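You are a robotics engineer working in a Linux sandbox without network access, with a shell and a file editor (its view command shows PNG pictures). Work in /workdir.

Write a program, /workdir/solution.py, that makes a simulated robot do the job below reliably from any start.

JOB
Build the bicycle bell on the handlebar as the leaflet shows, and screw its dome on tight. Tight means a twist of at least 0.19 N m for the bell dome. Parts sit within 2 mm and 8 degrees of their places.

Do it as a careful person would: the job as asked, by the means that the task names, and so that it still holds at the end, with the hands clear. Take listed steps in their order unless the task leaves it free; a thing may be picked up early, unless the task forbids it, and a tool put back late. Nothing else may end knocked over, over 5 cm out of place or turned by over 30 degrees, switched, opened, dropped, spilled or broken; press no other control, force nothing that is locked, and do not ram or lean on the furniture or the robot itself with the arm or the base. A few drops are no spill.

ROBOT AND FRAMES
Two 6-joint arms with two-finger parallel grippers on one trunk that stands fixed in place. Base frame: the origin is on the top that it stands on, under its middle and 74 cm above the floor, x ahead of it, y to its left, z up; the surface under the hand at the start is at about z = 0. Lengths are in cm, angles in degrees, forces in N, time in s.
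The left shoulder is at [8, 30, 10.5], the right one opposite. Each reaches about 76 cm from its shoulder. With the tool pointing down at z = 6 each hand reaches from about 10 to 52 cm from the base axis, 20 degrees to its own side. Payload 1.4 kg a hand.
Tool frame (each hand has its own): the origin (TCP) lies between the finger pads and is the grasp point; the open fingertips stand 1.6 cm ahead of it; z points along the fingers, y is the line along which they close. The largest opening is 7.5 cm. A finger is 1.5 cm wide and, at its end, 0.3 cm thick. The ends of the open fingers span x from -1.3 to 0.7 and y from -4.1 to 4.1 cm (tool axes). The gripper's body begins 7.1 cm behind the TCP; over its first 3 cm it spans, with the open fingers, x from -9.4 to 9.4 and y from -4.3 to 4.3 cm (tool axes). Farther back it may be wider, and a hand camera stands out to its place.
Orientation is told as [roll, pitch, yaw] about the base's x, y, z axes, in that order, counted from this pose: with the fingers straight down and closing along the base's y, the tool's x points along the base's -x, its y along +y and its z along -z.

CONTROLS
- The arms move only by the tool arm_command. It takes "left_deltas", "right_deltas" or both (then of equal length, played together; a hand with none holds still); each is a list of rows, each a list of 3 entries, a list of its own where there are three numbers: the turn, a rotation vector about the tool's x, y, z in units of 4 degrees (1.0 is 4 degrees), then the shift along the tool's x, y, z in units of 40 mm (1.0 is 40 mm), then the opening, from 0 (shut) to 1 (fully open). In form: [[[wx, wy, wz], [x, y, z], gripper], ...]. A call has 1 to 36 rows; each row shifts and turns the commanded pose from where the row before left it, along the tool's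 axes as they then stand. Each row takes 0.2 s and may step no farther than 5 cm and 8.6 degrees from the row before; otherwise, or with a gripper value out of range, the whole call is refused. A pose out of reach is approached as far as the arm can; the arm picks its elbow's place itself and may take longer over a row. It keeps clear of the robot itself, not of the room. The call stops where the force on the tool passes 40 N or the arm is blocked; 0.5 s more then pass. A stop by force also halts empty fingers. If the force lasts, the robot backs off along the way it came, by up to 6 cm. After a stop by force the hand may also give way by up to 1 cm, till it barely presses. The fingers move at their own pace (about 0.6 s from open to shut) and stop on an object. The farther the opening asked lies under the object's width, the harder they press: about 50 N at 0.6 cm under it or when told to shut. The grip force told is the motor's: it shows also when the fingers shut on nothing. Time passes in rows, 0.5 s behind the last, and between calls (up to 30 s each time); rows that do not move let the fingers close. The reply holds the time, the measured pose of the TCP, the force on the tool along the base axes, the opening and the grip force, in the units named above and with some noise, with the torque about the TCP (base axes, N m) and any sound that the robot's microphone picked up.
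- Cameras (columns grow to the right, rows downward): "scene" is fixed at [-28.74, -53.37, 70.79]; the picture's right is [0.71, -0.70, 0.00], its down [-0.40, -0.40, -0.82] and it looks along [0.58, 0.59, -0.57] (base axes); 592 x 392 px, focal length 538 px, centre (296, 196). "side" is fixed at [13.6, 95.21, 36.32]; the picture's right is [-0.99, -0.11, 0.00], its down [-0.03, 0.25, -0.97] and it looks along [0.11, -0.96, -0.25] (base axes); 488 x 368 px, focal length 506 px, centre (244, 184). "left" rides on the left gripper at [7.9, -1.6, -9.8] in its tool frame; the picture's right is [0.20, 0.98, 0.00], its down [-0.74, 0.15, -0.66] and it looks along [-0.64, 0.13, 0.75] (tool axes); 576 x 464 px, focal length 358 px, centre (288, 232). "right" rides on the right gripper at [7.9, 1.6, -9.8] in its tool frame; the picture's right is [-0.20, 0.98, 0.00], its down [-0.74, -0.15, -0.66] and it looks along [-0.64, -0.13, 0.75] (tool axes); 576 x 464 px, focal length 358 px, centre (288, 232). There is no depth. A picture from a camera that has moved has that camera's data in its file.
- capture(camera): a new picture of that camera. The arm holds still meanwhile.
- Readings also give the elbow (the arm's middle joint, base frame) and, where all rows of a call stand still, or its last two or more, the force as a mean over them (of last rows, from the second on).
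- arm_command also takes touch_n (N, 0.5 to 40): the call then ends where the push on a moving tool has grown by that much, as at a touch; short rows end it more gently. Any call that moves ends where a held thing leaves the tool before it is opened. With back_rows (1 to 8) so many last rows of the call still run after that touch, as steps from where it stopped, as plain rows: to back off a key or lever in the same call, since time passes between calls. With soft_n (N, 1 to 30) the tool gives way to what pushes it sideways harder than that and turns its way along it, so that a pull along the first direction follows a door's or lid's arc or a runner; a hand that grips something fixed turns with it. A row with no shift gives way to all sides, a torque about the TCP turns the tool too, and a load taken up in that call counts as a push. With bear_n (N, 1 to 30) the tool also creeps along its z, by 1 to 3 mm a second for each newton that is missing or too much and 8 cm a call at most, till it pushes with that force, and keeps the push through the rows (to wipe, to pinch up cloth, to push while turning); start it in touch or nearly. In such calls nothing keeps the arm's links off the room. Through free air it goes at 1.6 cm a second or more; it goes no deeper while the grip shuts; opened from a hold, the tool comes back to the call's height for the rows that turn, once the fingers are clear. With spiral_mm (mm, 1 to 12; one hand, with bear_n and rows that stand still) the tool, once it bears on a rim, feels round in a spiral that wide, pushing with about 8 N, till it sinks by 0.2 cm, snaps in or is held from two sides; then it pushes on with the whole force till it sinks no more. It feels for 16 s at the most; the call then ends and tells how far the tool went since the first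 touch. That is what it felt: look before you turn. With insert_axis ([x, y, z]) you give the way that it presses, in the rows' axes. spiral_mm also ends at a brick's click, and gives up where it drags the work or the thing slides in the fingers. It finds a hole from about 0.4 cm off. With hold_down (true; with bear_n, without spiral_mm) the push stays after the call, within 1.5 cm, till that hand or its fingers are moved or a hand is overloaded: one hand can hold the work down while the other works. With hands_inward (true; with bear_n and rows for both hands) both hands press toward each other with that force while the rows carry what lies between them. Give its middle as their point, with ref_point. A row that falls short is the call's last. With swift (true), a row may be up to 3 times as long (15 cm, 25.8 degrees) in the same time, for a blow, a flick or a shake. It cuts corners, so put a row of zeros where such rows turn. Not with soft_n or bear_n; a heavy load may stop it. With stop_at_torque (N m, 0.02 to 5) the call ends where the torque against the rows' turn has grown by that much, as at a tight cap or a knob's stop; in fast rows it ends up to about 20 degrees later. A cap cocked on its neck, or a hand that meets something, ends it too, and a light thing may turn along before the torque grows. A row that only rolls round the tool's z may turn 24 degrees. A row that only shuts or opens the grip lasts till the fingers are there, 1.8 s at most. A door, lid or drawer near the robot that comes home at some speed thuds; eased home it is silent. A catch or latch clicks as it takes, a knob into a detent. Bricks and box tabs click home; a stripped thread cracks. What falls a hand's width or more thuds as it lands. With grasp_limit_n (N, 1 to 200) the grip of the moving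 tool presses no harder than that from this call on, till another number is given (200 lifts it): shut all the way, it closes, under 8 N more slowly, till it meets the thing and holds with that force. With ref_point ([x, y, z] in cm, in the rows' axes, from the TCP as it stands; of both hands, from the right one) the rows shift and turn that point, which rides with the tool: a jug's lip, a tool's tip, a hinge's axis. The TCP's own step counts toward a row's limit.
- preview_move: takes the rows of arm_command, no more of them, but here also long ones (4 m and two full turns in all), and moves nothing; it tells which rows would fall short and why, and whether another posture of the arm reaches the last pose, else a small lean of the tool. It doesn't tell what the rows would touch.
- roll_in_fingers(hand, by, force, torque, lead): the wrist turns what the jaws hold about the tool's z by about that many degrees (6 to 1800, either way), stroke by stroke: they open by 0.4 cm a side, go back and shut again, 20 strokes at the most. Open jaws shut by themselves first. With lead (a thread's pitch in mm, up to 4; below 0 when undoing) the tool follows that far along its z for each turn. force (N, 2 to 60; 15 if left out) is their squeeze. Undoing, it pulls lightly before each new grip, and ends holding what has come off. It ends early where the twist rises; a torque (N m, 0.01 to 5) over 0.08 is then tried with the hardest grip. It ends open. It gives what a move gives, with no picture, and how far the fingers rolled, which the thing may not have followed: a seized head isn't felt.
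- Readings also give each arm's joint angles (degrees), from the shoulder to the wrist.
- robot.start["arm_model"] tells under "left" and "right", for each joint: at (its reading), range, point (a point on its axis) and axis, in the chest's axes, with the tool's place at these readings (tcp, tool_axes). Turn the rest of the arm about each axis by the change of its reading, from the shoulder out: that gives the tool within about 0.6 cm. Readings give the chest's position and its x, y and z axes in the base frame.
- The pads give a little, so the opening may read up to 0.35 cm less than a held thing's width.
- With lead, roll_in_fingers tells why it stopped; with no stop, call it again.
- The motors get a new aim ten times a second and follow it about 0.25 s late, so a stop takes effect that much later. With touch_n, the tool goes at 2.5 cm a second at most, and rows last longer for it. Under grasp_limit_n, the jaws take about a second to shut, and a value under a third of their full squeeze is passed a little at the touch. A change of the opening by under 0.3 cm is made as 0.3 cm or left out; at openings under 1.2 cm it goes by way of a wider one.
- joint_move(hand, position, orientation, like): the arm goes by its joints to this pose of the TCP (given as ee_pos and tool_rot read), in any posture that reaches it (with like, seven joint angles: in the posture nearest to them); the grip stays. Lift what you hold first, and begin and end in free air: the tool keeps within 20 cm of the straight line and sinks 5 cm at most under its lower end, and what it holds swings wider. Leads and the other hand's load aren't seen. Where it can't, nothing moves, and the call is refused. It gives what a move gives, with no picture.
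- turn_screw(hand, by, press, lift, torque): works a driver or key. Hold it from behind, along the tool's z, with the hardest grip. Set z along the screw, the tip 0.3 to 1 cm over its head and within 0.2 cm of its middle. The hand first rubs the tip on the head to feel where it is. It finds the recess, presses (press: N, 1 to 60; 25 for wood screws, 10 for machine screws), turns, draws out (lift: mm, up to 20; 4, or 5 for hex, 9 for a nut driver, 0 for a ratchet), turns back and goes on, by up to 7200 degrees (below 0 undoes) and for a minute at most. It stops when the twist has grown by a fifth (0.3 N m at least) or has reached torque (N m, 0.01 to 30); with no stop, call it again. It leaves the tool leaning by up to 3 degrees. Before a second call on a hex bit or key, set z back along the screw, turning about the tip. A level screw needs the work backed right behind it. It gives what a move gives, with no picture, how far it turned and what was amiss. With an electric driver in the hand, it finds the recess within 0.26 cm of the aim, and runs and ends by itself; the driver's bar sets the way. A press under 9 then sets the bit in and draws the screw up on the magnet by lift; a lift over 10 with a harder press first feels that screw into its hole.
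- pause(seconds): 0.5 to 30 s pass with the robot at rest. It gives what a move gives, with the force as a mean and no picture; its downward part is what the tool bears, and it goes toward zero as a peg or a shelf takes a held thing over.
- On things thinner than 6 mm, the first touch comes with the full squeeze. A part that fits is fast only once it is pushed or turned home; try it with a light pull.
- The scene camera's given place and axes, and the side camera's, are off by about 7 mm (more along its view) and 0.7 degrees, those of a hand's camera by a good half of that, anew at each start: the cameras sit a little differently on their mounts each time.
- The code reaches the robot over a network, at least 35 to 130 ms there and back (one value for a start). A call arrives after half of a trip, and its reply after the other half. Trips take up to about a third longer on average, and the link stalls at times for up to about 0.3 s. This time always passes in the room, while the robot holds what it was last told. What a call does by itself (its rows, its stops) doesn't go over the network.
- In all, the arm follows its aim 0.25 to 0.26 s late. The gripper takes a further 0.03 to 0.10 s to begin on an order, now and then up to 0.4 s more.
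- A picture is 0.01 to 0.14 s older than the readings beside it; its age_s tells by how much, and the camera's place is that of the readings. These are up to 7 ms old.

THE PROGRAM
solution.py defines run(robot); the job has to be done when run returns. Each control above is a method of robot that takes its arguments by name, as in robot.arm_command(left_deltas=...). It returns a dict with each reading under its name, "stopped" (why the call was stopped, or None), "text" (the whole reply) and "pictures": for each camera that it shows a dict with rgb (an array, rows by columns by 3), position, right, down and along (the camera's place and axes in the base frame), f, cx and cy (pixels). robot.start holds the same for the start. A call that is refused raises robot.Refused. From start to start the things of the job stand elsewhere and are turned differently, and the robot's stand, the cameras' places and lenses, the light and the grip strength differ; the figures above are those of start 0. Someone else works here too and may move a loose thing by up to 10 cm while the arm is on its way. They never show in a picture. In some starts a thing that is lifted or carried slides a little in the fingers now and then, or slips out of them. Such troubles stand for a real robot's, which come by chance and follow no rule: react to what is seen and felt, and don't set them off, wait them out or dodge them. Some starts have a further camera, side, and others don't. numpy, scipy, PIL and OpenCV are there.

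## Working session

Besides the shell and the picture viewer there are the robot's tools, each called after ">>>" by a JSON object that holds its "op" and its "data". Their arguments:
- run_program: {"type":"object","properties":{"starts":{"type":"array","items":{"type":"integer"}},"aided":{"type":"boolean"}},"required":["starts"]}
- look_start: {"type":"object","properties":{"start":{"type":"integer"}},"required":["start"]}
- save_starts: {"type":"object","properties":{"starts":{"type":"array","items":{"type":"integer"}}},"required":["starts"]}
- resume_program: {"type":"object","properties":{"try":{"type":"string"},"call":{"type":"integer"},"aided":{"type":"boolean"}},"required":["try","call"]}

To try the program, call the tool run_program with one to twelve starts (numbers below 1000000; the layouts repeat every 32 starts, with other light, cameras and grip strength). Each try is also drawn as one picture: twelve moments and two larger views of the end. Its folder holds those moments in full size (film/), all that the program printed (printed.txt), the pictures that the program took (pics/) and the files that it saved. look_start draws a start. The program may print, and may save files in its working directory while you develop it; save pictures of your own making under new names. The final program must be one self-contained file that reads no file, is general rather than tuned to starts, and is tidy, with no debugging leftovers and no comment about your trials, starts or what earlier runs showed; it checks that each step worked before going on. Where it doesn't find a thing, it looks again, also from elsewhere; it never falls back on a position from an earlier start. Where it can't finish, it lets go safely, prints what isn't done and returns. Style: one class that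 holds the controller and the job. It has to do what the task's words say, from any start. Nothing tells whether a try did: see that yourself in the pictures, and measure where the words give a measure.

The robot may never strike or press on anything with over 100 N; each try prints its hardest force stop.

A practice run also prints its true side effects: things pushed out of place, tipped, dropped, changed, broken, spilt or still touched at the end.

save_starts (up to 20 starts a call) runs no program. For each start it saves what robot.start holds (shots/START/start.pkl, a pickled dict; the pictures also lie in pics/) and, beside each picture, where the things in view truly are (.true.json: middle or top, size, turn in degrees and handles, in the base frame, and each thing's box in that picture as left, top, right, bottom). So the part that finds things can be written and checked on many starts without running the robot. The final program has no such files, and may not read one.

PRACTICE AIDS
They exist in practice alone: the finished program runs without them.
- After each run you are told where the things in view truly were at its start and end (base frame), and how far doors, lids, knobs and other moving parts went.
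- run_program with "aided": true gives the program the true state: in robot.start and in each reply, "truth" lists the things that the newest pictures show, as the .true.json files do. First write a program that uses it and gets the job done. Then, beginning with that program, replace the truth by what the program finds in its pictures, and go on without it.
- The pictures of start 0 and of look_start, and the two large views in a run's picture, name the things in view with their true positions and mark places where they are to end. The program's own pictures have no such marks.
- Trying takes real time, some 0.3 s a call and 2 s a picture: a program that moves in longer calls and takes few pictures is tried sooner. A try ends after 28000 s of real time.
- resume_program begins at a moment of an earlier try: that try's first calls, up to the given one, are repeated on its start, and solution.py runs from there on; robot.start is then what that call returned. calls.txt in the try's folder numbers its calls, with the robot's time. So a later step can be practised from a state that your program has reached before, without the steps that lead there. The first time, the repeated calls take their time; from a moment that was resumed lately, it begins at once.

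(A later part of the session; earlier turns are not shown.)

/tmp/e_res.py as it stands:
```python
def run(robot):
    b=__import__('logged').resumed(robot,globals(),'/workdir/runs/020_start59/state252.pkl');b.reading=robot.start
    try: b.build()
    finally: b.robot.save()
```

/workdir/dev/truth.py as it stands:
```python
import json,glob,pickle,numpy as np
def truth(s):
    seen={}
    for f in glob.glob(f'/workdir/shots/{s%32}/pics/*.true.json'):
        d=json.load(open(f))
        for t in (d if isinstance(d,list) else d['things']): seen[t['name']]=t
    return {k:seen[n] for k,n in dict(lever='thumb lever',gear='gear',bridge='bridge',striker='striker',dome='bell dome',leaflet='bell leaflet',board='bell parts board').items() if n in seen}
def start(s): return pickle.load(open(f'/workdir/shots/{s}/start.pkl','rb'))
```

```bash
cd /workdir/dev; sed -n 400,800p p5_job.py
```

```text
            self.correct(pic, found.T, known)
            return True

    def check_hold(self, pic):
        """Measures how the part sits in the fingers, and tells whether that is still about as it was.

        How deep it sits is known better by touch than by a picture.
        """
        held, axes = self.arms[pic.hand].held, pic.tool[:3, :3]
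        body, before, screens = in_hand(SHAPES[held.name]), pic.tool @ held.T, self.placed('leaflet', 'board')
        tight = [.1, .3, .1, .1, .03, .01] if held.name == 'dome' else [.5, 1, 2, .1, .03, .01]
        found = measure(body, pic, before, tight, [3, 8, 5, .3, .04, .015], screens, axes)
        self.say('hold', held.name, found.note[:2], gap(inv(pic.tool) @ found.T, held.T), self.robot.true(held.name, found.T, pic))  # dbg
        if found.match < .8 * LOOKS[held.name].match:
            tip = carry(pic.tool, Z * TIP)
            starts = [pose(axis * turn, tip) @ shifted(before, -tip)
                      for axis in (axes[:, 1], before[:3, 2]) for turn in range(-48, 49, 12)]
            moved = max((fit(body, slide(body, T, pic, 20, screens)[1], pic, [3, 10, 10, .5, .05, .3], WIDE[2:],
                             screens, T, axes) for T in starts), key=lambda found: found.match)
            self.say('moved?', moved.match, gap(inv(pic.tool) @ moved.T, held.T))  # dbg
            found = moved if moved.match > found.match + .12 else found
        self.robot.show(pic, [(held.name, found.T), ('bell', self.places['bell'])], 'hold')  # dbg
        held.T, change = inv(pic.tool) @ found.T, gap(found.T, before)
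        return found.match > .4 * LOOKS[held.name].match and norm(change[:3]) < 10 and norm(change[3:]) < .45

    def close_in(self, name):
        """Brings an open hand over a part, following it if it isn't where it was. Returns the leg of its way."""
        for _ in range(6):
            leg, before = self.plan(name), self.places[name]
            self.arms[leg.hand].opening = min(leg.width + SLACK, WIDEST)
            self.go(leg.hand, shifted(before @ leg.taking, Z * HOVER))
            pic = self.look(leg.hand)
            for fixed in ('board', 'bell'):
                if fixed in self.places and clearance(before[None, :3, 3], [(SHAPES[fixed], self.places[fixed])], 6) < 6:
                    self.anchor(fixed, pic, [.05, .05, .7, .5, .5, .1])
            found = measure(SHAPES[name], pic, before, [1, 1, 10, 1, 1, .1], [8, 8, 10, 1, 1, .4],
                            self.placed(name, 'board'))
            self.say('hover', name, found.note, found.share, gap(found.T, before))  # dbg
            self.robot.show(pic, [(name, found.T)], 'hover')  # dbg
            if found.match > .8 * LOOKS[name].match:
                self.places[name] = self.grounded(name, found.T)
                self.correct(pic, pose(shift=found.T[:3, 3]), pose(shift=self.places[name][:3, 3]))
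                miss = gap(self.places[name], before)
                room = self.room(leg.hand, self.places[name] @ leg.taking, leg.width + SLACK, name)
                if norm(miss[:3]) < 10 and norm(miss[3:]) < 1.5 and room > -.1:
                    return leg
            elif not self.spot(name, pic):
                self.find_again(name, before)
        raise Trouble(f'the {name} could not be measured')

    def feel_height(self, hand, tool):
        """Learns the hand's true height by touching the nearest flat and free spot with the open fingertips."""
        arm, points = self.arms[hand], hull_points(self.width(hand))
        lowest = min(carry(tool, points), key=lambda point: point[2])
        asides = np.mgrid[-4:4.1:.5, -4:4.1:.5, 0:1].reshape(3, -1).T
        shifts = np.concatenate([asides + Z * (level - lowest[2]) for level in (0, BOARD_TOP)])
        ground = [(self.fixtures, np.eye(4)), *self.placed('bell', 'leaflet', *PARTS)]
        shifts = shifts[(clearance((lowest + shifts - Z * .5)[:, None], ground) < -.45)
                        & (inverse(arm, shifted(tool, shifts * [1, 1, 0] + Z * HOVER))[1] > 2)]
        for shift in shifts[norm(shifts, axis=1).argsort()]:
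            touch, over = shifted(tool, shift), shifted(tool, shift * [1, 1, 0] + Z * HOVER)
            way = between(over, shifted(touch, Z * .5), .5)
            if shift[2] > -2.5 and self.room(hand, way[-1], self.width(hand), enough=1.2) > .2 and \
                    self.room(hand, way, self.width(hand), enough=1.2).min() > .2:
                self.follow(hand, np.r_[between(self.tool(hand), over, 1.), between(over, shifted(touch, Z * .8), .6)])
                if self.lower(hand, touch, .9):
                    error = (touch - self.tool(hand))[2, 3]
                    self.say('touch', shift, error, 'drift', twist(arm.drift))  # dbg
                    arm.drift = shifted(arm.drift, Z * error * (abs(error) < .7))
                if norm(shift[:2]):
                    self.follow(hand, np.r_[between(self.tool(hand), over, .7), between(over, shifted(tool, Z * HOVER), 1.)])
                return
        self.say('no touch')  # dbg

    def take(self, name, leg):
        """Comes down round a part and shuts the fingers on it."""
        hand, tool = leg.hand, self.places[name] @ leg.taking
        self.move(hand, shifted(tool, Z * .6))
        if self.lower(hand, tool) and (self.tool(hand) - tool)[2, 3] > .3:
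            raise Trouble(f'a finger has come down on something by the {name}')
        self.grip(hand, max(leg.width - .9, 0))
        self.say('grip', self.width(hand), self.reading[hand + '_finger_force'], gap(tool, self.tool(hand)))  # dbg
        if abs(self.width(hand) + .15 - leg.width) > .3:
            raise Trouble(f'the fingers missed the {name}')
        off = twist(inv(self.tool(hand)) @ tool) * [0, 1, 0, 1, 0, 1]
        self.arms[hand].held = NS(name=name, width=self.width(hand), T=pose(off[:3], off[3:]) @ inv(leg.grasp))
        del self.places[name]

    def pick(self, name):
        """Takes a part up, and returns the leg of its way that the grasp is meant for."""
        leg = self.close_in(name)
        hand, before = leg.hand, self.places[name]
        self.feel_height(hand, before @ leg.taking)
        self.move(hand, shifted(before @ leg.taking, Z * 1.3), .5)
        pic = self.look(hand)
        found = measure(in_hand(SHAPES[name]), pic, before, [.5, .5, 5, .5, .5, .01], [8, 8, 5, .5, .5, .02],
                        self.placed(name, 'board'))
        self.say('close', name, found.note[:2], found.share, gap(found.T, before))  # dbg
        self.robot.show(pic, [(name, found.T)], 'close'); self.say('true', self.robot.true(name, found.T, pic))  # dbg
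        if found.match < .7 * LOOKS[name].match:
            raise Trouble(f'the {name} is not between the fingers')
        self.places[name] = found.T
        self.take(name, leg)
        self.move(hand, shifted(self.tool(hand), Z * HOVER), .7)
        return leg

    def find_again(self, name, last):
        self.places.pop(name, None)
        self.find([name], .02 + np.exp(-norm(self.table - last[:3, 3], axis=1) / 7))

    def let_go(self, hand):
        arm = self.arms[hand]
        self.places[arm.held.name], arm.held = self.tool(hand) @ arm.held.T, None
        self.grip(hand, self.width(hand) + .15 + RELEASE)
        self.move(hand, shifted(self.tool(hand), Z * HOVER), .7)

    def put_down(self, hand, goal):
        """Lays the held part on the table, the tool being over this pose."""
        held = self.arms[hand].held
        self.go(hand, shifted(goal, Z * HOVER))
        self.check_hold(self.look(hand))
        goal = shifted(goal, -Z * carry(goal @ held.T, SHAPES[held.name].corners)[:, 2].min())
        self.move(hand, shifted(goal, Z * .8))
        self.lower(hand, goal, 1.)
        self.let_go(hand)
        self.places[held.name] = self.grounded(held.name, self.places[held.name])

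    def miss(self, hand, goal):
        """The step that takes the held part to a pose on the bell, in the bell's frame."""
        return gap(goal, inv(self.places['bell']) @ self.tool(hand) @ self.arms[hand].held.T)

    def view_bell(self, hand):
        """Corrects the hand's place by a picture of the bell, and the hold on a part with it."""
        pic = self.look(hand)
        if not self.anchor('bell', pic, [.5, .5, 1, .5, .5, .5]):
            raise Trouble('the base of the bell is not to be seen')
        if self.arms[hand].held and not self.check_hold(pic):
            raise Trouble(f'the {self.arms[hand].held.name} has moved in the fingers')
        return pic

    def line_up(self, hand, seat, height, within):
        """Brings the held part over its seat by sight, its underside at this height over the bell's floor."""
        held, over = self.arms[hand].held, shifted(seat, Z * (height - seat[2, 3]))
        for _ in range(6):
            self.settle(hand, self.places['bell'] @ over @ inv(held.T), within * .7)
            self.view_bell(hand)
            miss = self.miss(hand, over)
            self.say('line up', height, miss)  # dbg
            if norm(miss[3:5]) < within and norm(miss[:3]) < 2:
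                return
        if norm(miss[3:5]) > 2 * within or norm(miss[:3]) > 4:
            raise Trouble(f'the {held.name} could not be lined up')

    def on_pin(self, hand, seat):
        """Tells whether the held part has gone onto its pin.

        If it stands on the pin's top instead, its height there tells how far off its distance from the camera is.
        """
        pic, held = self.view_bell(hand), self.arms[hand].held
        miss, length = self.miss(hand, seat), PARTS[held.name].entry - seat[2, 3]
        sunk = length + miss[5]
        self.say('home?', miss)  # dbg
        if sunk > min(length / 2, .42):
            return miss[5] < .4 and norm(miss[3:5]) < .35
        ray = (pic.tool @ held.T - pic.T)[:3, 3]
        held.T = inv(pic.tool) @ shifted(pic.tool @ held.T, ray * np.clip(sunk, -.5, .5) / ray[2])
        return False

    def seat(self, hand, seat, fasten):
        """Brings the held part onto its pin, again and again till fasten tells that it is on."""
        held, bell = self.arms[hand].held, self.places['bell']
        over, wide = PARTS[held.name].entry + .45, shifted(seat, .4 * unit(seat[:3, 3] * [1, 1, 0]))
        self.go(hand, bell @ shifted(wide, Z * HOVER) @ inv(held.T))
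        for aside in (0, 0, .1, -.1):  # along the tool's x, of which its camera tells least
            self.line_up(hand, wide, POST_TOP + .6, .2)
            self.move(hand, bell @ shifted(wide, Z * (over + .15 - seat[2, 3])) @ inv(held.T), .5)
            aim = shifted(seat, aside * (seat @ inv(held.T))[:3, 0] * [1, 1, 0])
            self.line_up(hand, aim, over, .06)
            self.robot.snapshot(self)  # dbg
            self.lower(hand, bell @ aim @ inv(held.T), .5)
            if fasten():
                return
            self.move(hand, shifted(self.tool(hand), Z * (self.miss(hand, seat)[5] + POST_TOP + 1 - seat[2, 3])), .5)
        raise Trouble(f'the {held.name} would not go on')

    def inspect(self, name, pic):
        """Measures how a part sits on its pin. Returns its turn and its height from the seat, or None if unseen."""
        part = PARTS[name]
        seats = self.places['bell'] @ part.seat @ pose(np.outer(part.alike, Z))
        seat = seats[norm(gap(seats, self.places[name])[:, :3], axis=1).argmin()]
        yaws = range(-80, 81, 20) if name in TURNING else (0,)
        starts = [shifted(seat, Z * height) @ pose(Z * yaw)
                  for height in np.arange(0, part.entry - part.seat[2, 3], .4) for yaw in yaws]
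        found = max((fit(in_hand(SHAPES[name]), T, pic, [2, 2, 10, .02, .02, .15], WIDE[1:], self.placed(name))
                     for T in starts), key=lambda found: found.match * min(found.share, .2))
        off = gap(found.T, seat)
        self.say('inspect', name, found.match, found.share, off)  # dbg
        self.robot.show(pic, [(name, found.T), ('bell', self.places['bell'])], 'seated')  # dbg
        if found.match > .7 * LOOKS[name].match and found.share > .15 and norm(off[3:5]) < .2:
            self.places[name] = nudged(seat, off * [0, 0, name in TURNING, 0, 0, off[5] > .15])
            return NS(seat=seat, turn=off[2] * (name in TURNING), height=off[5])

    def view_part(self, name):
        """Inspects a part on the bell from where the hand is, and else from the places that show it best."""
        found = self.inspect(name, self.view_bell(self.active))
        if found:
            return found
        views, body = [], SHAPES[name]
        for hand, arm in self.arms.items():
            tools = pose(np.outer(range(0, 360, 30), Z), self.places[name][:3, 3] * [1, 1, 0] + Z * 14) @ DOWN
            for tool in tools[inverse(arm, tools)[1] > 3]:
                arm.lens.T = tool @ arm.mount
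                share = edges(body, self.places[name], arm.lens, [(OPEN_HAND, tool), *self.placed(name)]).share
                views.append((share * (self.room(hand, tool, WIDEST) > 1), hand, tool))
        for _, hand, tool in sorted(views, key=lambda view: -view[0])[:3]:
            self.arms[hand].opening = WIDEST
            self.go(hand, tool)
            found = self.inspect(name, self.view_bell(hand))
            if found:
                return found
        raise Trouble(f'the {name} is not on its pin')

    def reseat(self, name, seat):
        """Takes hold of a part that is on its pin, turns it to its place and lets it down."""
        part, poses = PARTS[name], np.array([self.places[name], seat])
        effort, tools = map(np.array, zip(*(self.efforts(hand, name, poses, (0, SLACK)) for hand in HANDS)))
        h, alike, g = np.unravel_index(effort.max(1).argmin(), effort[:, 0].shape)
        self.say('reseat', name, HANDS[h], effort[h, :, alike, g], twist(tools[h, 0, alike, g] @ inv(DOWN)), part.grasps.widths[g])  # dbg
        if effort[h, :, alike, g].max() > 30:
            raise Trouble(f'there is no room to set the {name} right')
        hand, taking = HANDS[h], inv(poses[0]) @ tools[h, 0, alike, g]
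        self.arms[hand].opening = part.grasps.widths[g] + SLACK
        self.go(hand, shifted(poses[0] @ taking, Z * HOVER))
        for height in (HOVER, 1.5):
            self.settle(hand, shifted(poses[0] @ taking, Z * height), .08)
            self.view_bell(hand)
        self.take(name, NS(hand=hand, taking=taking, grasp=taking, width=part.grasps.widths[g]))
        held, level = self.arms[hand].held, shifted(seat, Z * (poses[0] - seat)[2, 3])
        self.follow(hand, between(poses[0], level, 1., 3.) @ inv(held.T))
        self.lower(hand, seat @ inv(held.T))
        self.let_go(hand)

    def set_right(self, name):
        """Makes sure that a part sits down on its seat and points the right way."""
        for _ in range(4):
            found = self.view_part(name)
            if abs(found.turn) < 3.5 and found.height < .17:
                return
            self.reseat(name, found.seat)
        raise Trouble(f'the {name} does not stay in its place')

    def fit_on(self, leg):
        """Puts the held part on its pin and leaves it there."""
        name = self.arms[leg.hand].held.name
        self.seat(leg.hand, leg.seat, lambda: self.on_pin(leg.hand, leg.seat))
        self.let_go(leg.hand)
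        self.robot.snapshot(self)  # dbg
        self.set_right(name)

    # -- screwing

    def stroke(self, leg):
        """The hand's poses on the dome, clockwise, over the longest arc that it can turn."""
        arm = self.arms[leg.hand]
        tools = self.places['bell'] @ pose(np.outer(range(360, -360, -7), Z)) @ PARTS['dome'].seat @ leg.grasp
        spare = np.minimum(inverse(arm, tools)[1], inverse(arm, shifted(tools, Z * HOVER))[1])
        free = (spare > 4) & (self.room(leg.hand, tools, ROUND_DOME, *PARTS) > 0)
        return max(np.split(tools, np.flatnonzero(~free)), key=len)[1:]

    def round_post(self, hand, turns):
        """The tool's poses when it is turned clockwise about the post by these angles."""
        bell = self.places['bell']
        return bell @ pose(np.outer(turns, -Z)) @ inv(bell) @ self.tool(hand)

    def is_fast(self, hand):
        """Tries with a light pull whether the held part is fast."""
        low = self.tool(hand)[2, 3]
        for count in range(1, 12):
            self.move(hand, shifted(self.tool(hand), Z * .25))
            if self.tool(hand)[2, 3] > low + .4:
                return False
            if self.reading[hand + '_force'][2] < -5:
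                break
        self.say('fast', count, self.tool(hand)[2, 3] - low, self.reading[hand + '_force'][2])  # dbg
        self.move(hand, shifted(self.tool(hand), -Z * .15 * count))
        return True

    def start_thread(self, hand, stroke):
        """Turns the dome a little while pressing it on the post; tells whether the thread took."""
        self.stay(hand, 2, bear_n=7)
        self.command(hand, self.rows(hand, self.round_post(hand, 7 * np.arange(1, min(len(stroke), 15)))),
                     bear_n=7, stop_at_torque=.3)
        self.say('start', self.miss(hand, PARTS['dome'].seat)[3:], self.reading[hand + '_force'], self.reading[hand + '_wrist_torque'])  # dbg
        return self.is_fast(hand)

    def along(self, hand, stroke):
        """How far along the stroke the hand is."""
        return norm(gap(stroke, self.tool(hand))[:, :3], axis=1).argmin()

    def grip_anew(self, hand, stroke):
        self.grip(hand, ROUND_DOME)
        self.follow(hand, np.r_[between(self.tool(hand), stroke[self.along(hand, stroke)], 1.),
                                stroke[self.along(hand, stroke)::-1]])
        self.settle(hand, stroke[0], .12, 2)
        self.grip(hand, 0, grasp_limit_n=25)
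        if abs(self.width(hand) + .15 - 2 * DOME_RADIUS) > .4:
            raise Trouble('the fingers missed the dome')

    def tighten(self, hand):
        """Turns on in small steps till the twist is well over what is asked."""
        twists = [0]
        while len(twists) < 30 and np.mean(twists[-2:]) < 2 * TIGHT:
            self.command(hand, self.rows(hand, self.round_post(hand, [1.5] * 4)))
            twists.append(self.reading[hand + '_wrist_torque'][2])
        self.say('twists', np.array(twists))  # dbg
        return np.mean(twists[-2:]) >= 2 * TIGHT

    def screw_on(self, leg):
        """Sets the held dome on the post and screws it tight, stroke by stroke."""
        hand, stroke = leg.hand, self.stroke(leg)
        seat = inv(self.places['bell']) @ stroke[0] @ inv(leg.grasp)
        self.seat(hand, seat, lambda: self.start_thread(hand, stroke))
        self.arms[hand].held, self.places['dome'] = None, self.places['bell'] @ seat
        self.robot.snapshot(self)  # dbg
        turned = 7 * self.along(hand, stroke)
        while turned < 6 * 360:
            self.grip_anew(hand, stroke)
            stopped = self.command(hand, self.rows(hand, stroke[1:37]), stop_at_torque=.18)
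            turned += 7 * max(self.along(hand, stroke), 10)
            self.say('stroke', turned, self.reading[hand + '_force'], self.reading[hand + '_wrist_torque'])  # dbg
            if stopped:
                self.grip_anew(hand, stroke)
                if self.tighten(hand):
                    self.grip(hand, ROUND_DOME)
                    self.move(hand, shifted(self.tool(hand), Z * HOVER), .7)
                    return
        raise Trouble('the dome does not get tight')

    # -- the job

    def free_hand(self, hand):
        """Lifts a hand out of the work, and lays down what it still holds."""
        arm = self.arms[hand]
        if arm.held and abs(self.width(hand) - arm.held.width) > .3:
            arm.held = None
        if not arm.held:
            self.grip(hand, self.width(hand) + RELEASE)
        self.move(hand, self.raised(hand, self.tool(hand), min(self.tool(hand)[2, 3] + HOVER, 14))[0], .7)
        if arm.held:
            self.put_down(hand, self.resting_place(hand))

    def install(self, name):
        """Takes a part to its seat; after a mishap it is looked for anew."""
        last = self.places[name] if name in self.places else self.places['bell']
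        for _ in range(8):
            if name not in self.places:
                self.find_again(name, last)
            try:
                self.robot.snapshot(self)  # dbg
                leg = self.pick(name)
                if not leg.seats:
                    self.put_down(leg.hand, leg.goal)
                else:
                    return self.screw_on(leg) if name == 'dome' else self.fit_on(leg)
            except Trouble as trouble:
                self.say('TROUBLE', trouble)  # dbg
                last = self.tool(self.active)
                self.places.pop(name, None)
                self.free_hand(self.active)
        raise Trouble(f'the {name} could not be put on')

    def build(self):
        if not self.places:  # dbg
            self.survey()  # dedent
        for name in list(PARTS)[len(self.seated):]:
            self.install(name)
            self.seated.append(name)
            if name in ('bridge', 'dome'):
                self.robot.snapshot(self)  # dbg
                self.set_right('lever')
        for hand in HANDS:
            self.park(hand)


def run(robot):
    robot = __import__('logged').Logged(robot, globals())  # dbg
    try:  # dbg
        BellBuilder(robot).build()  # dedent
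    finally: robot.save()  # dbg
```

```bash
cd /workdir/dev; cat build.py ed.py logged.py h1.py res.sh par.sh t12.py t8.py seats.sh shw.py crops.py calls.py
```

```text
import sys,glob
src=''.join(open(f).read() for f in sorted(glob.glob('/workdir/dev/p[0-9]_*.py')))
if len(sys.argv)>1: src+='\n\n'+open(sys.argv[1]).read()
open('/workdir/solution.py','w').write(src);print(len(src.split('\n')),'lines')
"""edit helpers: meth(name,text) replaces/adds a method in p5, sub(file,old,new)"""
import re,glob
def path(k): return glob.glob(f'/workdir/dev/p{k}_*.py')[0]
def sub(k,old,new,count=1):
    s=open(path(k)).read();assert old in s,('missing',old);open(path(k),'w').write(s.replace(old,new) if count==0 else s.replace(old,new,count))
def span(s,name,ind):
    m=re.search(rf'^{ind}def {name}\(',s,re.M)
    if not m: return None
    n=re.search(rf'\n\n+(?={ind}(def |# -- )|\S)',s[m.start():])
    return m.start(),m.start()+(n.start() if n else len(s)-m.start())
def meth(text,after=None,k=5):
    text=text.strip('\n');ind=text[:len(text)-len(text.lstrip())];name=re.search(r'def (\w+)',text).group(1)
    s=open(path(k)).read();sp=span(s,name,ind)
    if sp: s=s[:sp[0]]+text+s[sp[1]:]
    else: e=span(s,after,ind)[1];s=s[:e]+('\n\n' if ind else '\n\n\n')+text+s[e:]
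    open(path(k),'w').write(s)
def drop(name,k=5,ind='    '):
    s=open(path(k)).read();a,b=span(s,name,ind);open(path(k),'w').write(s[:a].rstrip('\n')+s[b:])
import pickle,time,cv2,numpy as np
from types import SimpleNamespace as NS
from mont import mont
from geo import overlay
class Logged:
    """dev wrapper: keeps every capture with the reading before it"""
    def __init__(s,r,G=None): s.r=r;s.start=r.start;s.last=r.start;s.log=[];s.Refused=r.Refused;s.tag='';s.truth=None;s.n=0;s.G=G;s.ims=[];s.calls=[]
    def __getattr__(s,name):
        def call(**kw):
            out=getattr(s.r,name)(**kw);s.n+=1
            s.calls.append((name,kw,{k:v for k,v in out.items()}))
            if name=='capture':
                s.truth=out.get('truth');s.rgb=out['pictures'][kw['camera']]['rgb']
            elif name!='preview_move':
                s.last=out;notes=[l for l in out['text'].split('\n') if l.split(':')[0] not in out and l.strip()]
                if notes or out['stopped']: s.say(f'   [{s.n} {name}]','STOP' if 'torque grew' not in str(out['stopped']) else '',out['stopped'],notes)
            return out
        return call
    def say(s,*a):
        print(*a,file=open('log.txt','a'))
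        if a[1] in ('TROUBLE','STOP'): print(*a)
    def show(s,pic,things,label):
        G=s.G;placed=[(G['SHAPES'][n],T) for n,T in things];pts=[]
        for i,(m,T) in enumerate(placed):
            pts.append((G['edges'](m,T,pic,placed[:i]+placed[i+1:],stride=3).pixels,(0,255,0) if i==0 else (255,0,255)))
        c=G['carry'](things[0][1],placed[0][0].corners).mean(0)
        im=overlay(NS(rgb=((s.rgb/255.)**.7*255).astype(np.uint8)),pts,300,centre=G['project'](pic,c),r=3.8*pic.f/np.linalg.norm(c-pic.T[:3,3]))
        cv2.putText(im,f'{s.n} {label} {things[0][0]}',(3,14),0,.5,(0,255,255));s.ims.append(im)
    def snapshot(s,b): pickle.dump({k:v for k,v in vars(b).items() if k!='robot'},open(f'state{s.n}.pkl','wb'))
    def save(s):
        pickle.dump((s.start,s.calls),open('calls.pkl','wb'))
        for k in range(0,len(s.ims),24): mont(s.ims[k:k+24],6,f'show{k//24}.png')

def resumed(robot,G,path):
    r=Logged(robot,G);r.n=int(path.split('state')[-1][:-4]);b=object.__new__(G['BellBuilder']);vars(b).update(pickle.load(open(path,'rb')));b.robot=r
    return b
def _true(s,name,T,pic):
    """aided: (true middle - estimated middle) and the free-depth fit's change of height"""
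    G=s.G
    if not s.truth: return ''
    t=[t for t in s.truth if t['name']==dict(lever='thumb lever',dome='bell dome').get(name,name)]
    if not t: return 'unseen'
    t=t[0];c=G['carry'](T,G['SHAPES'][name].corners)
    f=G['fit'](G['in_hand'](G['SHAPES'][name]),T,pic,[3,8,5,1,.3,1],(5,4,3,2,1.5,1.5,1.5),[],None,pic.tool[:3,:3])
    return f"TRUE dz {(np.mean(t['foot_top_z'])+t['centre'][2])/2-(c[:,2].min()+c[:,2].max())/2:.2f} free {f.T[2,3]-T[2,3]:.2f} tilt {t['tilt']}"
Logged.true=_true
# free-depth scatter of holds in logged runs
from lib import *
import os
def replay(run):
    st,C=pickle.load(open(f'/workdir/runs/{run}/calls.pkl','rb'))
    return st,C
def builder(run,n):
    b=object.__new__(BellBuilder);vars(b).update(pickle.load(open(f'/workdir/runs/{run}/state{n}.pkl','rb')));return b
def states(run): return sorted(int(f.split('state')[-1][:-4]) for f in glob.glob(f'/workdir/runs/{run}/state*.pkl'))
def pic_at(b,C,n):
    _,kw,o=C[n-1];h=kw['camera'];k=n-1
    while C[k][0] in('capture','preview_move'): k-=1
    b.reading=C[k][2];b.robot=NS(capture=lambda camera:o,show=lambda *a:None,say=lambda *a:None);p=b.look(h);p.rgb=o['pictures'][h]['rgb'];return p
# sh res.sh 020_start59 252 -> build a resuming solution, print the call to resume from
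sed "s/RUN/$1/;s/NUM/$2/" e_res.py > /tmp/e_res.py; python build.py /tmp/e_res.py; head -$2 ../runs/$1/calls.txt | grep -v capture | tail -1
export OMP_NUM_THREADS=1 OPENBLAS_NUM_THREADS=1; (python $1 0 $2 $3 > o0.txt 2>&1 & python $1 1 $2 $3 > o1.txt 2>&1; wait); cat o0.txt o1.txt
from t8 import *
for r in RUNS[int(sys.argv[1])::2]:
    if len(sys.argv)>2 and str(num(r)) not in sys.argv[2].split(','): continue
    b,P=cal(r);b.places=pickle.load(open(f'cal/places{num(r)}.pkl','rb'));out=f'{num(r):2d} '
    for a in b.arms.values(): a.drift=np.eye(4)
    def say(*a):
        global out
        out+=f"| {a[1][:2]} {a[2][0]}{'*' if a[4]>1 else ' '} {a[6]:.1f}={a[8]:.1f}+{a[9]:.1f} y{a[13][2]:4.0f}"
    b.say=say
    for n in PARTS:
        if n not in b.places: b.places[n]=b.places['bell']@PARTS[n].seat;continue
        try: b.plan(n)
        except Trouble as e: out+=f'| {n} NONE'
        b.places[n]=b.places['bell']@PARTS[n].seat
    print(out)
from data import *
M=pickle.load(open('mounts.pkl','rb'))
def pics_of(r):
    b,L=builder(r)
    for h in HANDS: b.arms[h].mount=M[r][0][h]
    P=[]
    for l in L:
        p=look(b,l);p.tag=l['tag'];P.append(p)
    return b,P
def cal(r):
    b,P=pics_of(r);o,pl=pickle.load(open(f'cal/{num(r)}.pkl','rb'));b.places=pl
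    for h in HANDS: b.arms[h].offsets=o[h]
    return b,[b.repose(p) for p in P]
if __name__=='__main__':
  for r in RUNS[int(sys.argv[1])::2]:
    b,P=pics_of(r);t=time.time()
    for p in P:
        if p.tag=='survey':
            for n in('bell','board'): b.sight(n,p)
    t1=time.time();b.calibrate();t2=time.time()
    res=np.array([gap(b.places['bell'],b.correction(s.hand,s.q)@s.T) for s in b.sightings if s.name=='bell'])
    b.places['leaflet']=T=find_leaflet([picture(b.robot.start['pictures']['scene'])]+[b.repose(p) for i,p in enumerate(P) if i%7 in(0,2,3,4)],b.places['bell'])
    tr=truth(num(r));G=pose([0,0,tr['leaflet']['yaw']+90],tr['leaflet']['centre'][:2]+[0])@pose(shift=[-9.65,0,0])
    print(num(r),f'{t1-t:.0f} {t2-t1:.0f}s',len(res),np.sqrt((res**2).mean(0)),'bell',twist(b.places['bell'])[2:5].round(1),'board',(b.places['board'][:2,3]-tr['board']['centre'][:2]).round(1) if 'board' in b.places and 'board' in tr else None,'leaf',twist(inv(G)@T)[2:5].round(1),twist(inv(b.places['bell'])@G)[2:5].round(0))
    pickle.dump(({h:b.arms[h].offsets for h in HANDS},b.places),open(f'cal/{num(r)}.pkl','wb'))
for d in "$@"; do echo "== $d"; grep -h "plan \|spiral\|home?\|inspect\|TROUBLE\| start \|twists\|lower bears" /workdir/runs/$d/log.txt | awk '/lower bears/{l=$0;next} /spiral|home\?| start /{if(l){sub(/\] \[.*/,"]",l);print l};l=""} /plan /{sub(/total.*/,"")} {print}' | cut -c8-130 | sed 's/  */ /g' | grep -v "not found"; done
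# python shw.py RUN first last [cols] : overlay tiles by index
import sys,cv2,numpy as np,glob
T=[]
for f in sorted(glob.glob(f'/workdir/runs/{sys.argv[1]}/show*.png'),key=lambda f:int(f.split('show')[-1][:-4])):
    im=cv2.imread(f);T+=[im[r:r+300,c:c+300] for r in range(0,im.shape[0],300) for c in range(0,im.shape[1],300)]
T=T[int(sys.argv[2]):int(sys.argv[3])];n=int(sys.argv[4]) if len(sys.argv)>4 else 6
T+=[0*T[0]]*(-len(T)%n)
cv2.imwrite('/tmp/a.png',np.vstack([np.hstack(T[i:i+n]) for i in range(0,len(T),n)]))
# python crops.py RUN:call[,call..] ... : enlarged crops round the fingertips
import sys,pickle,numpy as np,cv2
from mont import mont
ims=[]
for a in sys.argv[1:]:
    run,ns=a.split(':');st,C=pickle.load(open(f'/workdir/runs/{run}/calls.pkl','rb'))
    off=int(open(f'/workdir/runs/{run}/calls.txt').read().strip().split('\n')[-1].split()[0])-len(C)
    for n in map(int,ns.split(',')):
        _,kw,o=C[n-1-off];h=kw['camera'];rgb=o['pictures'][h]['rgb'];cx=288;cy=200
        im=((rgb/255.)**.7*255).astype(np.uint8)[cy-110:cy+90,cx-100:cx+100][::-1,::-1,::-1]
        im=cv2.resize(im,(450,450),interpolation=cv2.INTER_CUBIC);cv2.putText(im,f'{run[-2:]} #{n}',(3,14),0,.5,(0,255,255));ims.append(im)
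ims+=[0*ims[0]]*(-len(ims)%4)
cv2.imwrite('/tmp/a.png',np.vstack([np.hstack(ims[i:i+4]) for i in range(0,len(ims),4)]))
import pickle,sys,numpy as np,glob
np.set_printoptions(linewidth=220,suppress=True,precision=2)
st,C=pickle.load(open(glob.glob(f'/workdir/runs/{sys.argv[1]}*/calls.pkl')[0],'rb'))
for i in range(int(sys.argv[2]),min(int(sys.argv[3]),len(C))+1):
    n,kw,o=C[i-1]
    if n=='capture': print(i,n,kw['camera']);continue
    h=kw.get('hand') or ('left' if 'left_deltas' in kw else 'right');r=kw.get(h+'_deltas',[[[0]*3,[0]*3,0]])
    print(i,n[:4],h[0],len(r),np.sum([x[1] for x in r],0)*4,{k:v for k,v in kw.items() if 'deltas' not in k and k!='insert_axis'},o['time_s'],np.array(o[h+'_ee_pos']),np.array(o[h+'_tool_rot']),'F',np.array(o[h+'_force']),'T',np.array(o[h+'_wrist_torque']),o[h+'_gripper_width'],o[h+'_finger_force'],o['stopped'] or '')
```

View /workdir/start0/pics/000_scene.png

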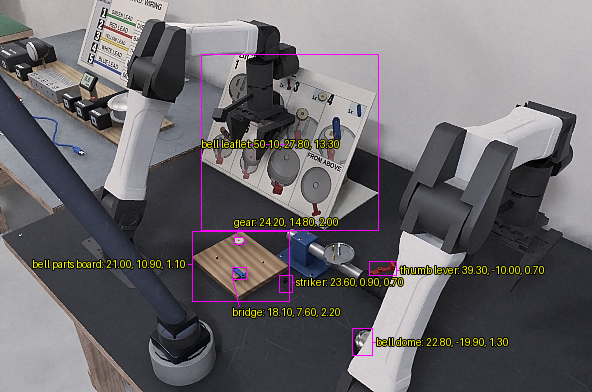

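```bash
cd /workdir; ls runs | tail -20; ls runs/029_start74 | head -30; cat runs/029_start74/printed.txt | tail -30; cat dev/lib.py dev/data.py dev/e_res.py
```

```text
021_start59
022_start59
023_start59
024_start59
025_start59
026_start59
027_start65
027_start66
027_start67
027_start68
027_start69
027_start70
028_start66
028_start67
028_start68
028_start69
029_start67
029_start68
029_start72
029_start74
calls.pkl
calls.txt
film
film.png
log.txt
pics
printed.txt
show0.png
show1.png
show2.png
show3.png
solution.py
state101.pkl
state117.pkl
state142.pkl
state198.pkl
state220.pkl
state242.pkl
state257.pkl
state258.pkl
state28.pkl
state330.pkl
state363.pkl
state373.pkl
state374.pkl
state375.pkl
state410.pkl
state428.pkl
state429.pkl
state456.pkl
 320.0 #317 TROUBLE the bridge could not be lined up
   [452 arm_command] STOP stopped in row 5 (right hand): the held thing left the tool; the commanded pose is now the measured one []
 470.6 #452 TROUBLE the right arm was stopped: stopped in row 5 (right hand): the held thing left the tool; the commanded pose is now the measured one
import sys,pickle,glob,time
sys.path.insert(0,'/workdir/dev')
for _f in sorted(glob.glob('/workdir/dev/p[0-9]_*.py')): exec(compile(open(_f).read(),_f,'exec'))
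from mont import load,mont
from geo import overlay
from truth import truth,start
np.set_printoptions(linewidth=200,suppress=True,precision=2)
from lib import *
RUNS=sorted(glob.glob('/workdir/runs/01[0-3]_start*'),key=lambda r:int(r.split('start')[1])%32)
def num(r): return int(r.split('start')[1])
def get(r): return pickle.load(open(r+'/start.pkl','rb')),pickle.load(open(r+'/log.pkl','rb'))
class Fake:
    Refused=Exception
    def __init__(s,st): s.start=st
    def capture(s,camera): return {'pictures':{camera:s.l['pic']}}
def builder(r):
    st,L=get(r);b=BellBuilder(Fake(st));return b,L
def look(b,l):
    b.reading=l['read'];b.robot.l=l;p=b.look(l['cam']);p.rgb=l['pic']['rgb'];return p
def run(robot):
    b=__import__('logged').resumed(robot,globals(),'/workdir/runs/RUN/stateNUM.pkl');b.reading=robot.start
    try: b.build()
    finally: b.robot.save()
```

```bash
cd /workdir/runs; for d in 027_* 028_* 029_*; do echo "== $d"; grep -n -B6 "left the tool" $d/log.txt | cut -c1-190 | head -24; done
```

```text
== 027_start65
== 027_start66
== 027_start67
== 027_start68
119- 295.5 #215 lower bears [ 0.36  0.24  0.05  0.01 -0.01 -1.31] [ 0.08 -0.01  0.05  2.5   2.8   3.9 ]
120-   [217 arm_command] STOP stopped in row 2 (left hand): it sank and bears again, or is held from two sides; the commanded pose is now the measured one []
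121- 301.8 #217 spiral [ 1.95  0.93 -0.26 -0.23  0.44 -0.59] [-0.6 -1.1 -0.7]
122- 302.5 #219 anchor bell 0.66 0.69 [-0.08  0.07  0.06 -0.1  -0.12  0.07]
123- 302.5 #219 hold gear [0.47 0.57] [ -1.74 -11.36  -3.36  -0.29  -0.06   0.01]
124- 302.5 #219 home? [-8.55  5.46 -3.78 -0.58  0.05 -0.5 ]
125:   [221 arm_command] STOP stopped in row 2 (left hand): the held thing left the tool; the commanded pose is now the measured one []
126: 305.6 #221 TROUBLE the left arm was stopped: stopped in row 2 (left hand): the held thing left the tool; the commanded pose is now the measured one
== 027_start69
== 027_start70
== 028_start66
== 028_start67
11-  76.2 #35 lower bears [-0.05 -0.03  0.18 -0.01  0.   -0.23] [0.26 0.2  0.01 0.7  1.8  4.5 ]
12-  77.1 #36 touch [ 0.    0.   -0.38] -0.24 drift [ 0.   0.   0.   0.   0.  -0.1]
13-  78.8 #38 close lever [0.58 0.63] 0.96 [-0.18  0.07 -0.24 -0.13 -0.01 -0.01]
14-  84.1 #44 lower free [ 0.07 -0.06  0.03  0.11  0.04  0.11]
15-  85.1 #45 grip 0.72 59.2 [-0.01 -0.   -0.07  0.11  0.06  0.11]
16-  86.8 #46 tight route [-3.49 -3.52 -3.63 -3.63 -4.17 -5.96]
17:   [47 arm_command] STOP stopped in row 19 (right hand): the held thing left the tool; the commanded pose is now the measured one []
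18:  91.3 #47 TROUBLE the right arm was stopped: stopped in row 19 (right hand): the held thing left the tool; the commanded pose is now the measured one
== 028_start68
== 028_start69
== 029_start67
146- 367.5 #293 lower bears [-0.01 -0.12  0.2  -0.   -0.02 -0.2 ] [0.26 0.22 0.02 0.4  1.1  4.1 ]
147- 368.3 #294 touch [ 0.   0.  -0.4] -0.2 drift [0.   0.   0.   0.   0.   0.05]
148- 369.8 #296 close dome [0.68 0.54] 1.0 [ 0.63  0.71 -2.63 -0.09  0.2  -0.  ]
149- 369.8 #296 true TRUE dz 0.01 free -0.06 tilt 0
150- 375.1 #302 lower free [-0.32 -0.21  0.19  0.04  0.01 -0.01]
151- 376.1 #303 grip 5.65 48.8 [-0.34 -0.34  0.19  0.07 -0.05  0.08]
152:   [305 arm_command] STOP stopped in row 7 (right hand): the held thing left the tool; the commanded pose is now the measured one []
153: 379.9 #305 TROUBLE the right arm was stopped: stopped in row 7 (right hand): the held thing left the tool; the commanded pose is now the measured one
== 029_start68
== 029_start72
53- 171.4 #127 lower bears [-0.09  0.16  0.03 -0.07  0.01 -0.04] [0.16 0.1  0.01 0.3  1.9  4.2 ]
54- 172.2 #128 touch [ 0.    0.   -0.67] -0.06 drift [-0.04 -0.03  0.19  0.3   0.21 -0.1 ]
55- 173.5 #130 close gear [0.63 0.63] 1.0 [ 0.02 -0.04 -0.12  0.02  0.06  0.  ]
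56- 173.5 #130 true TRUE dz -0.00 free 0.45 tilt 0
57- 178.9 #137 lower free [-0.08  0.11  0.    0.06 -0.06  0.03]
58- 179.8 #138 grip 1.73 36.1 [-0.08  0.1  -0.    0.04 -0.06  0.04]
59:   [140 arm_command] STOP stopped in row 28 (left hand): the held thing left the tool; the commanded pose is now the measured one []
60: 188.4 #140 TROUBLE the left arm was stopped: stopped in row 28 (left hand): the held thing left the tool; the commanded pose is now the measured one
== 029_start74
234- 459.3 #439 lower bears [ 0.03  0.11 -0.05 -0.1  -0.08  0.01] [0.22 0.02 0.02 0.9  2.6  4.3 ]
235- 460.0 #440 touch [ 0.   0.  -0.4] -0.01 drift [0.   0.   0.   0.   0.   0.17]
236- 461.4 #442 close dome [0.71 0.72] 1.0 [-0.93  0.12  0.43 -0.07 -0.05  0.01]
237- 461.4 #442 true TRUE dz 0.00 free 0.03 tilt 0
238- 467.7 #450 lower free [ 0.48 -0.44 -0.07  0.1   0.12  0.26]
239- 469.1 #451 grip 5.65 57.4 [ 0.48 -0.43 -0.07  0.1   0.12  0.24]
240:   [452 arm_command] STOP stopped in row 5 (right hand): the held thing left the tool; the commanded pose is now the measured one []
241: 470.6 #452 TROUBLE the right arm was stopped: stopped in row 5 (right hand): the held thing left the tool; the commanded pose is now the measured one
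```

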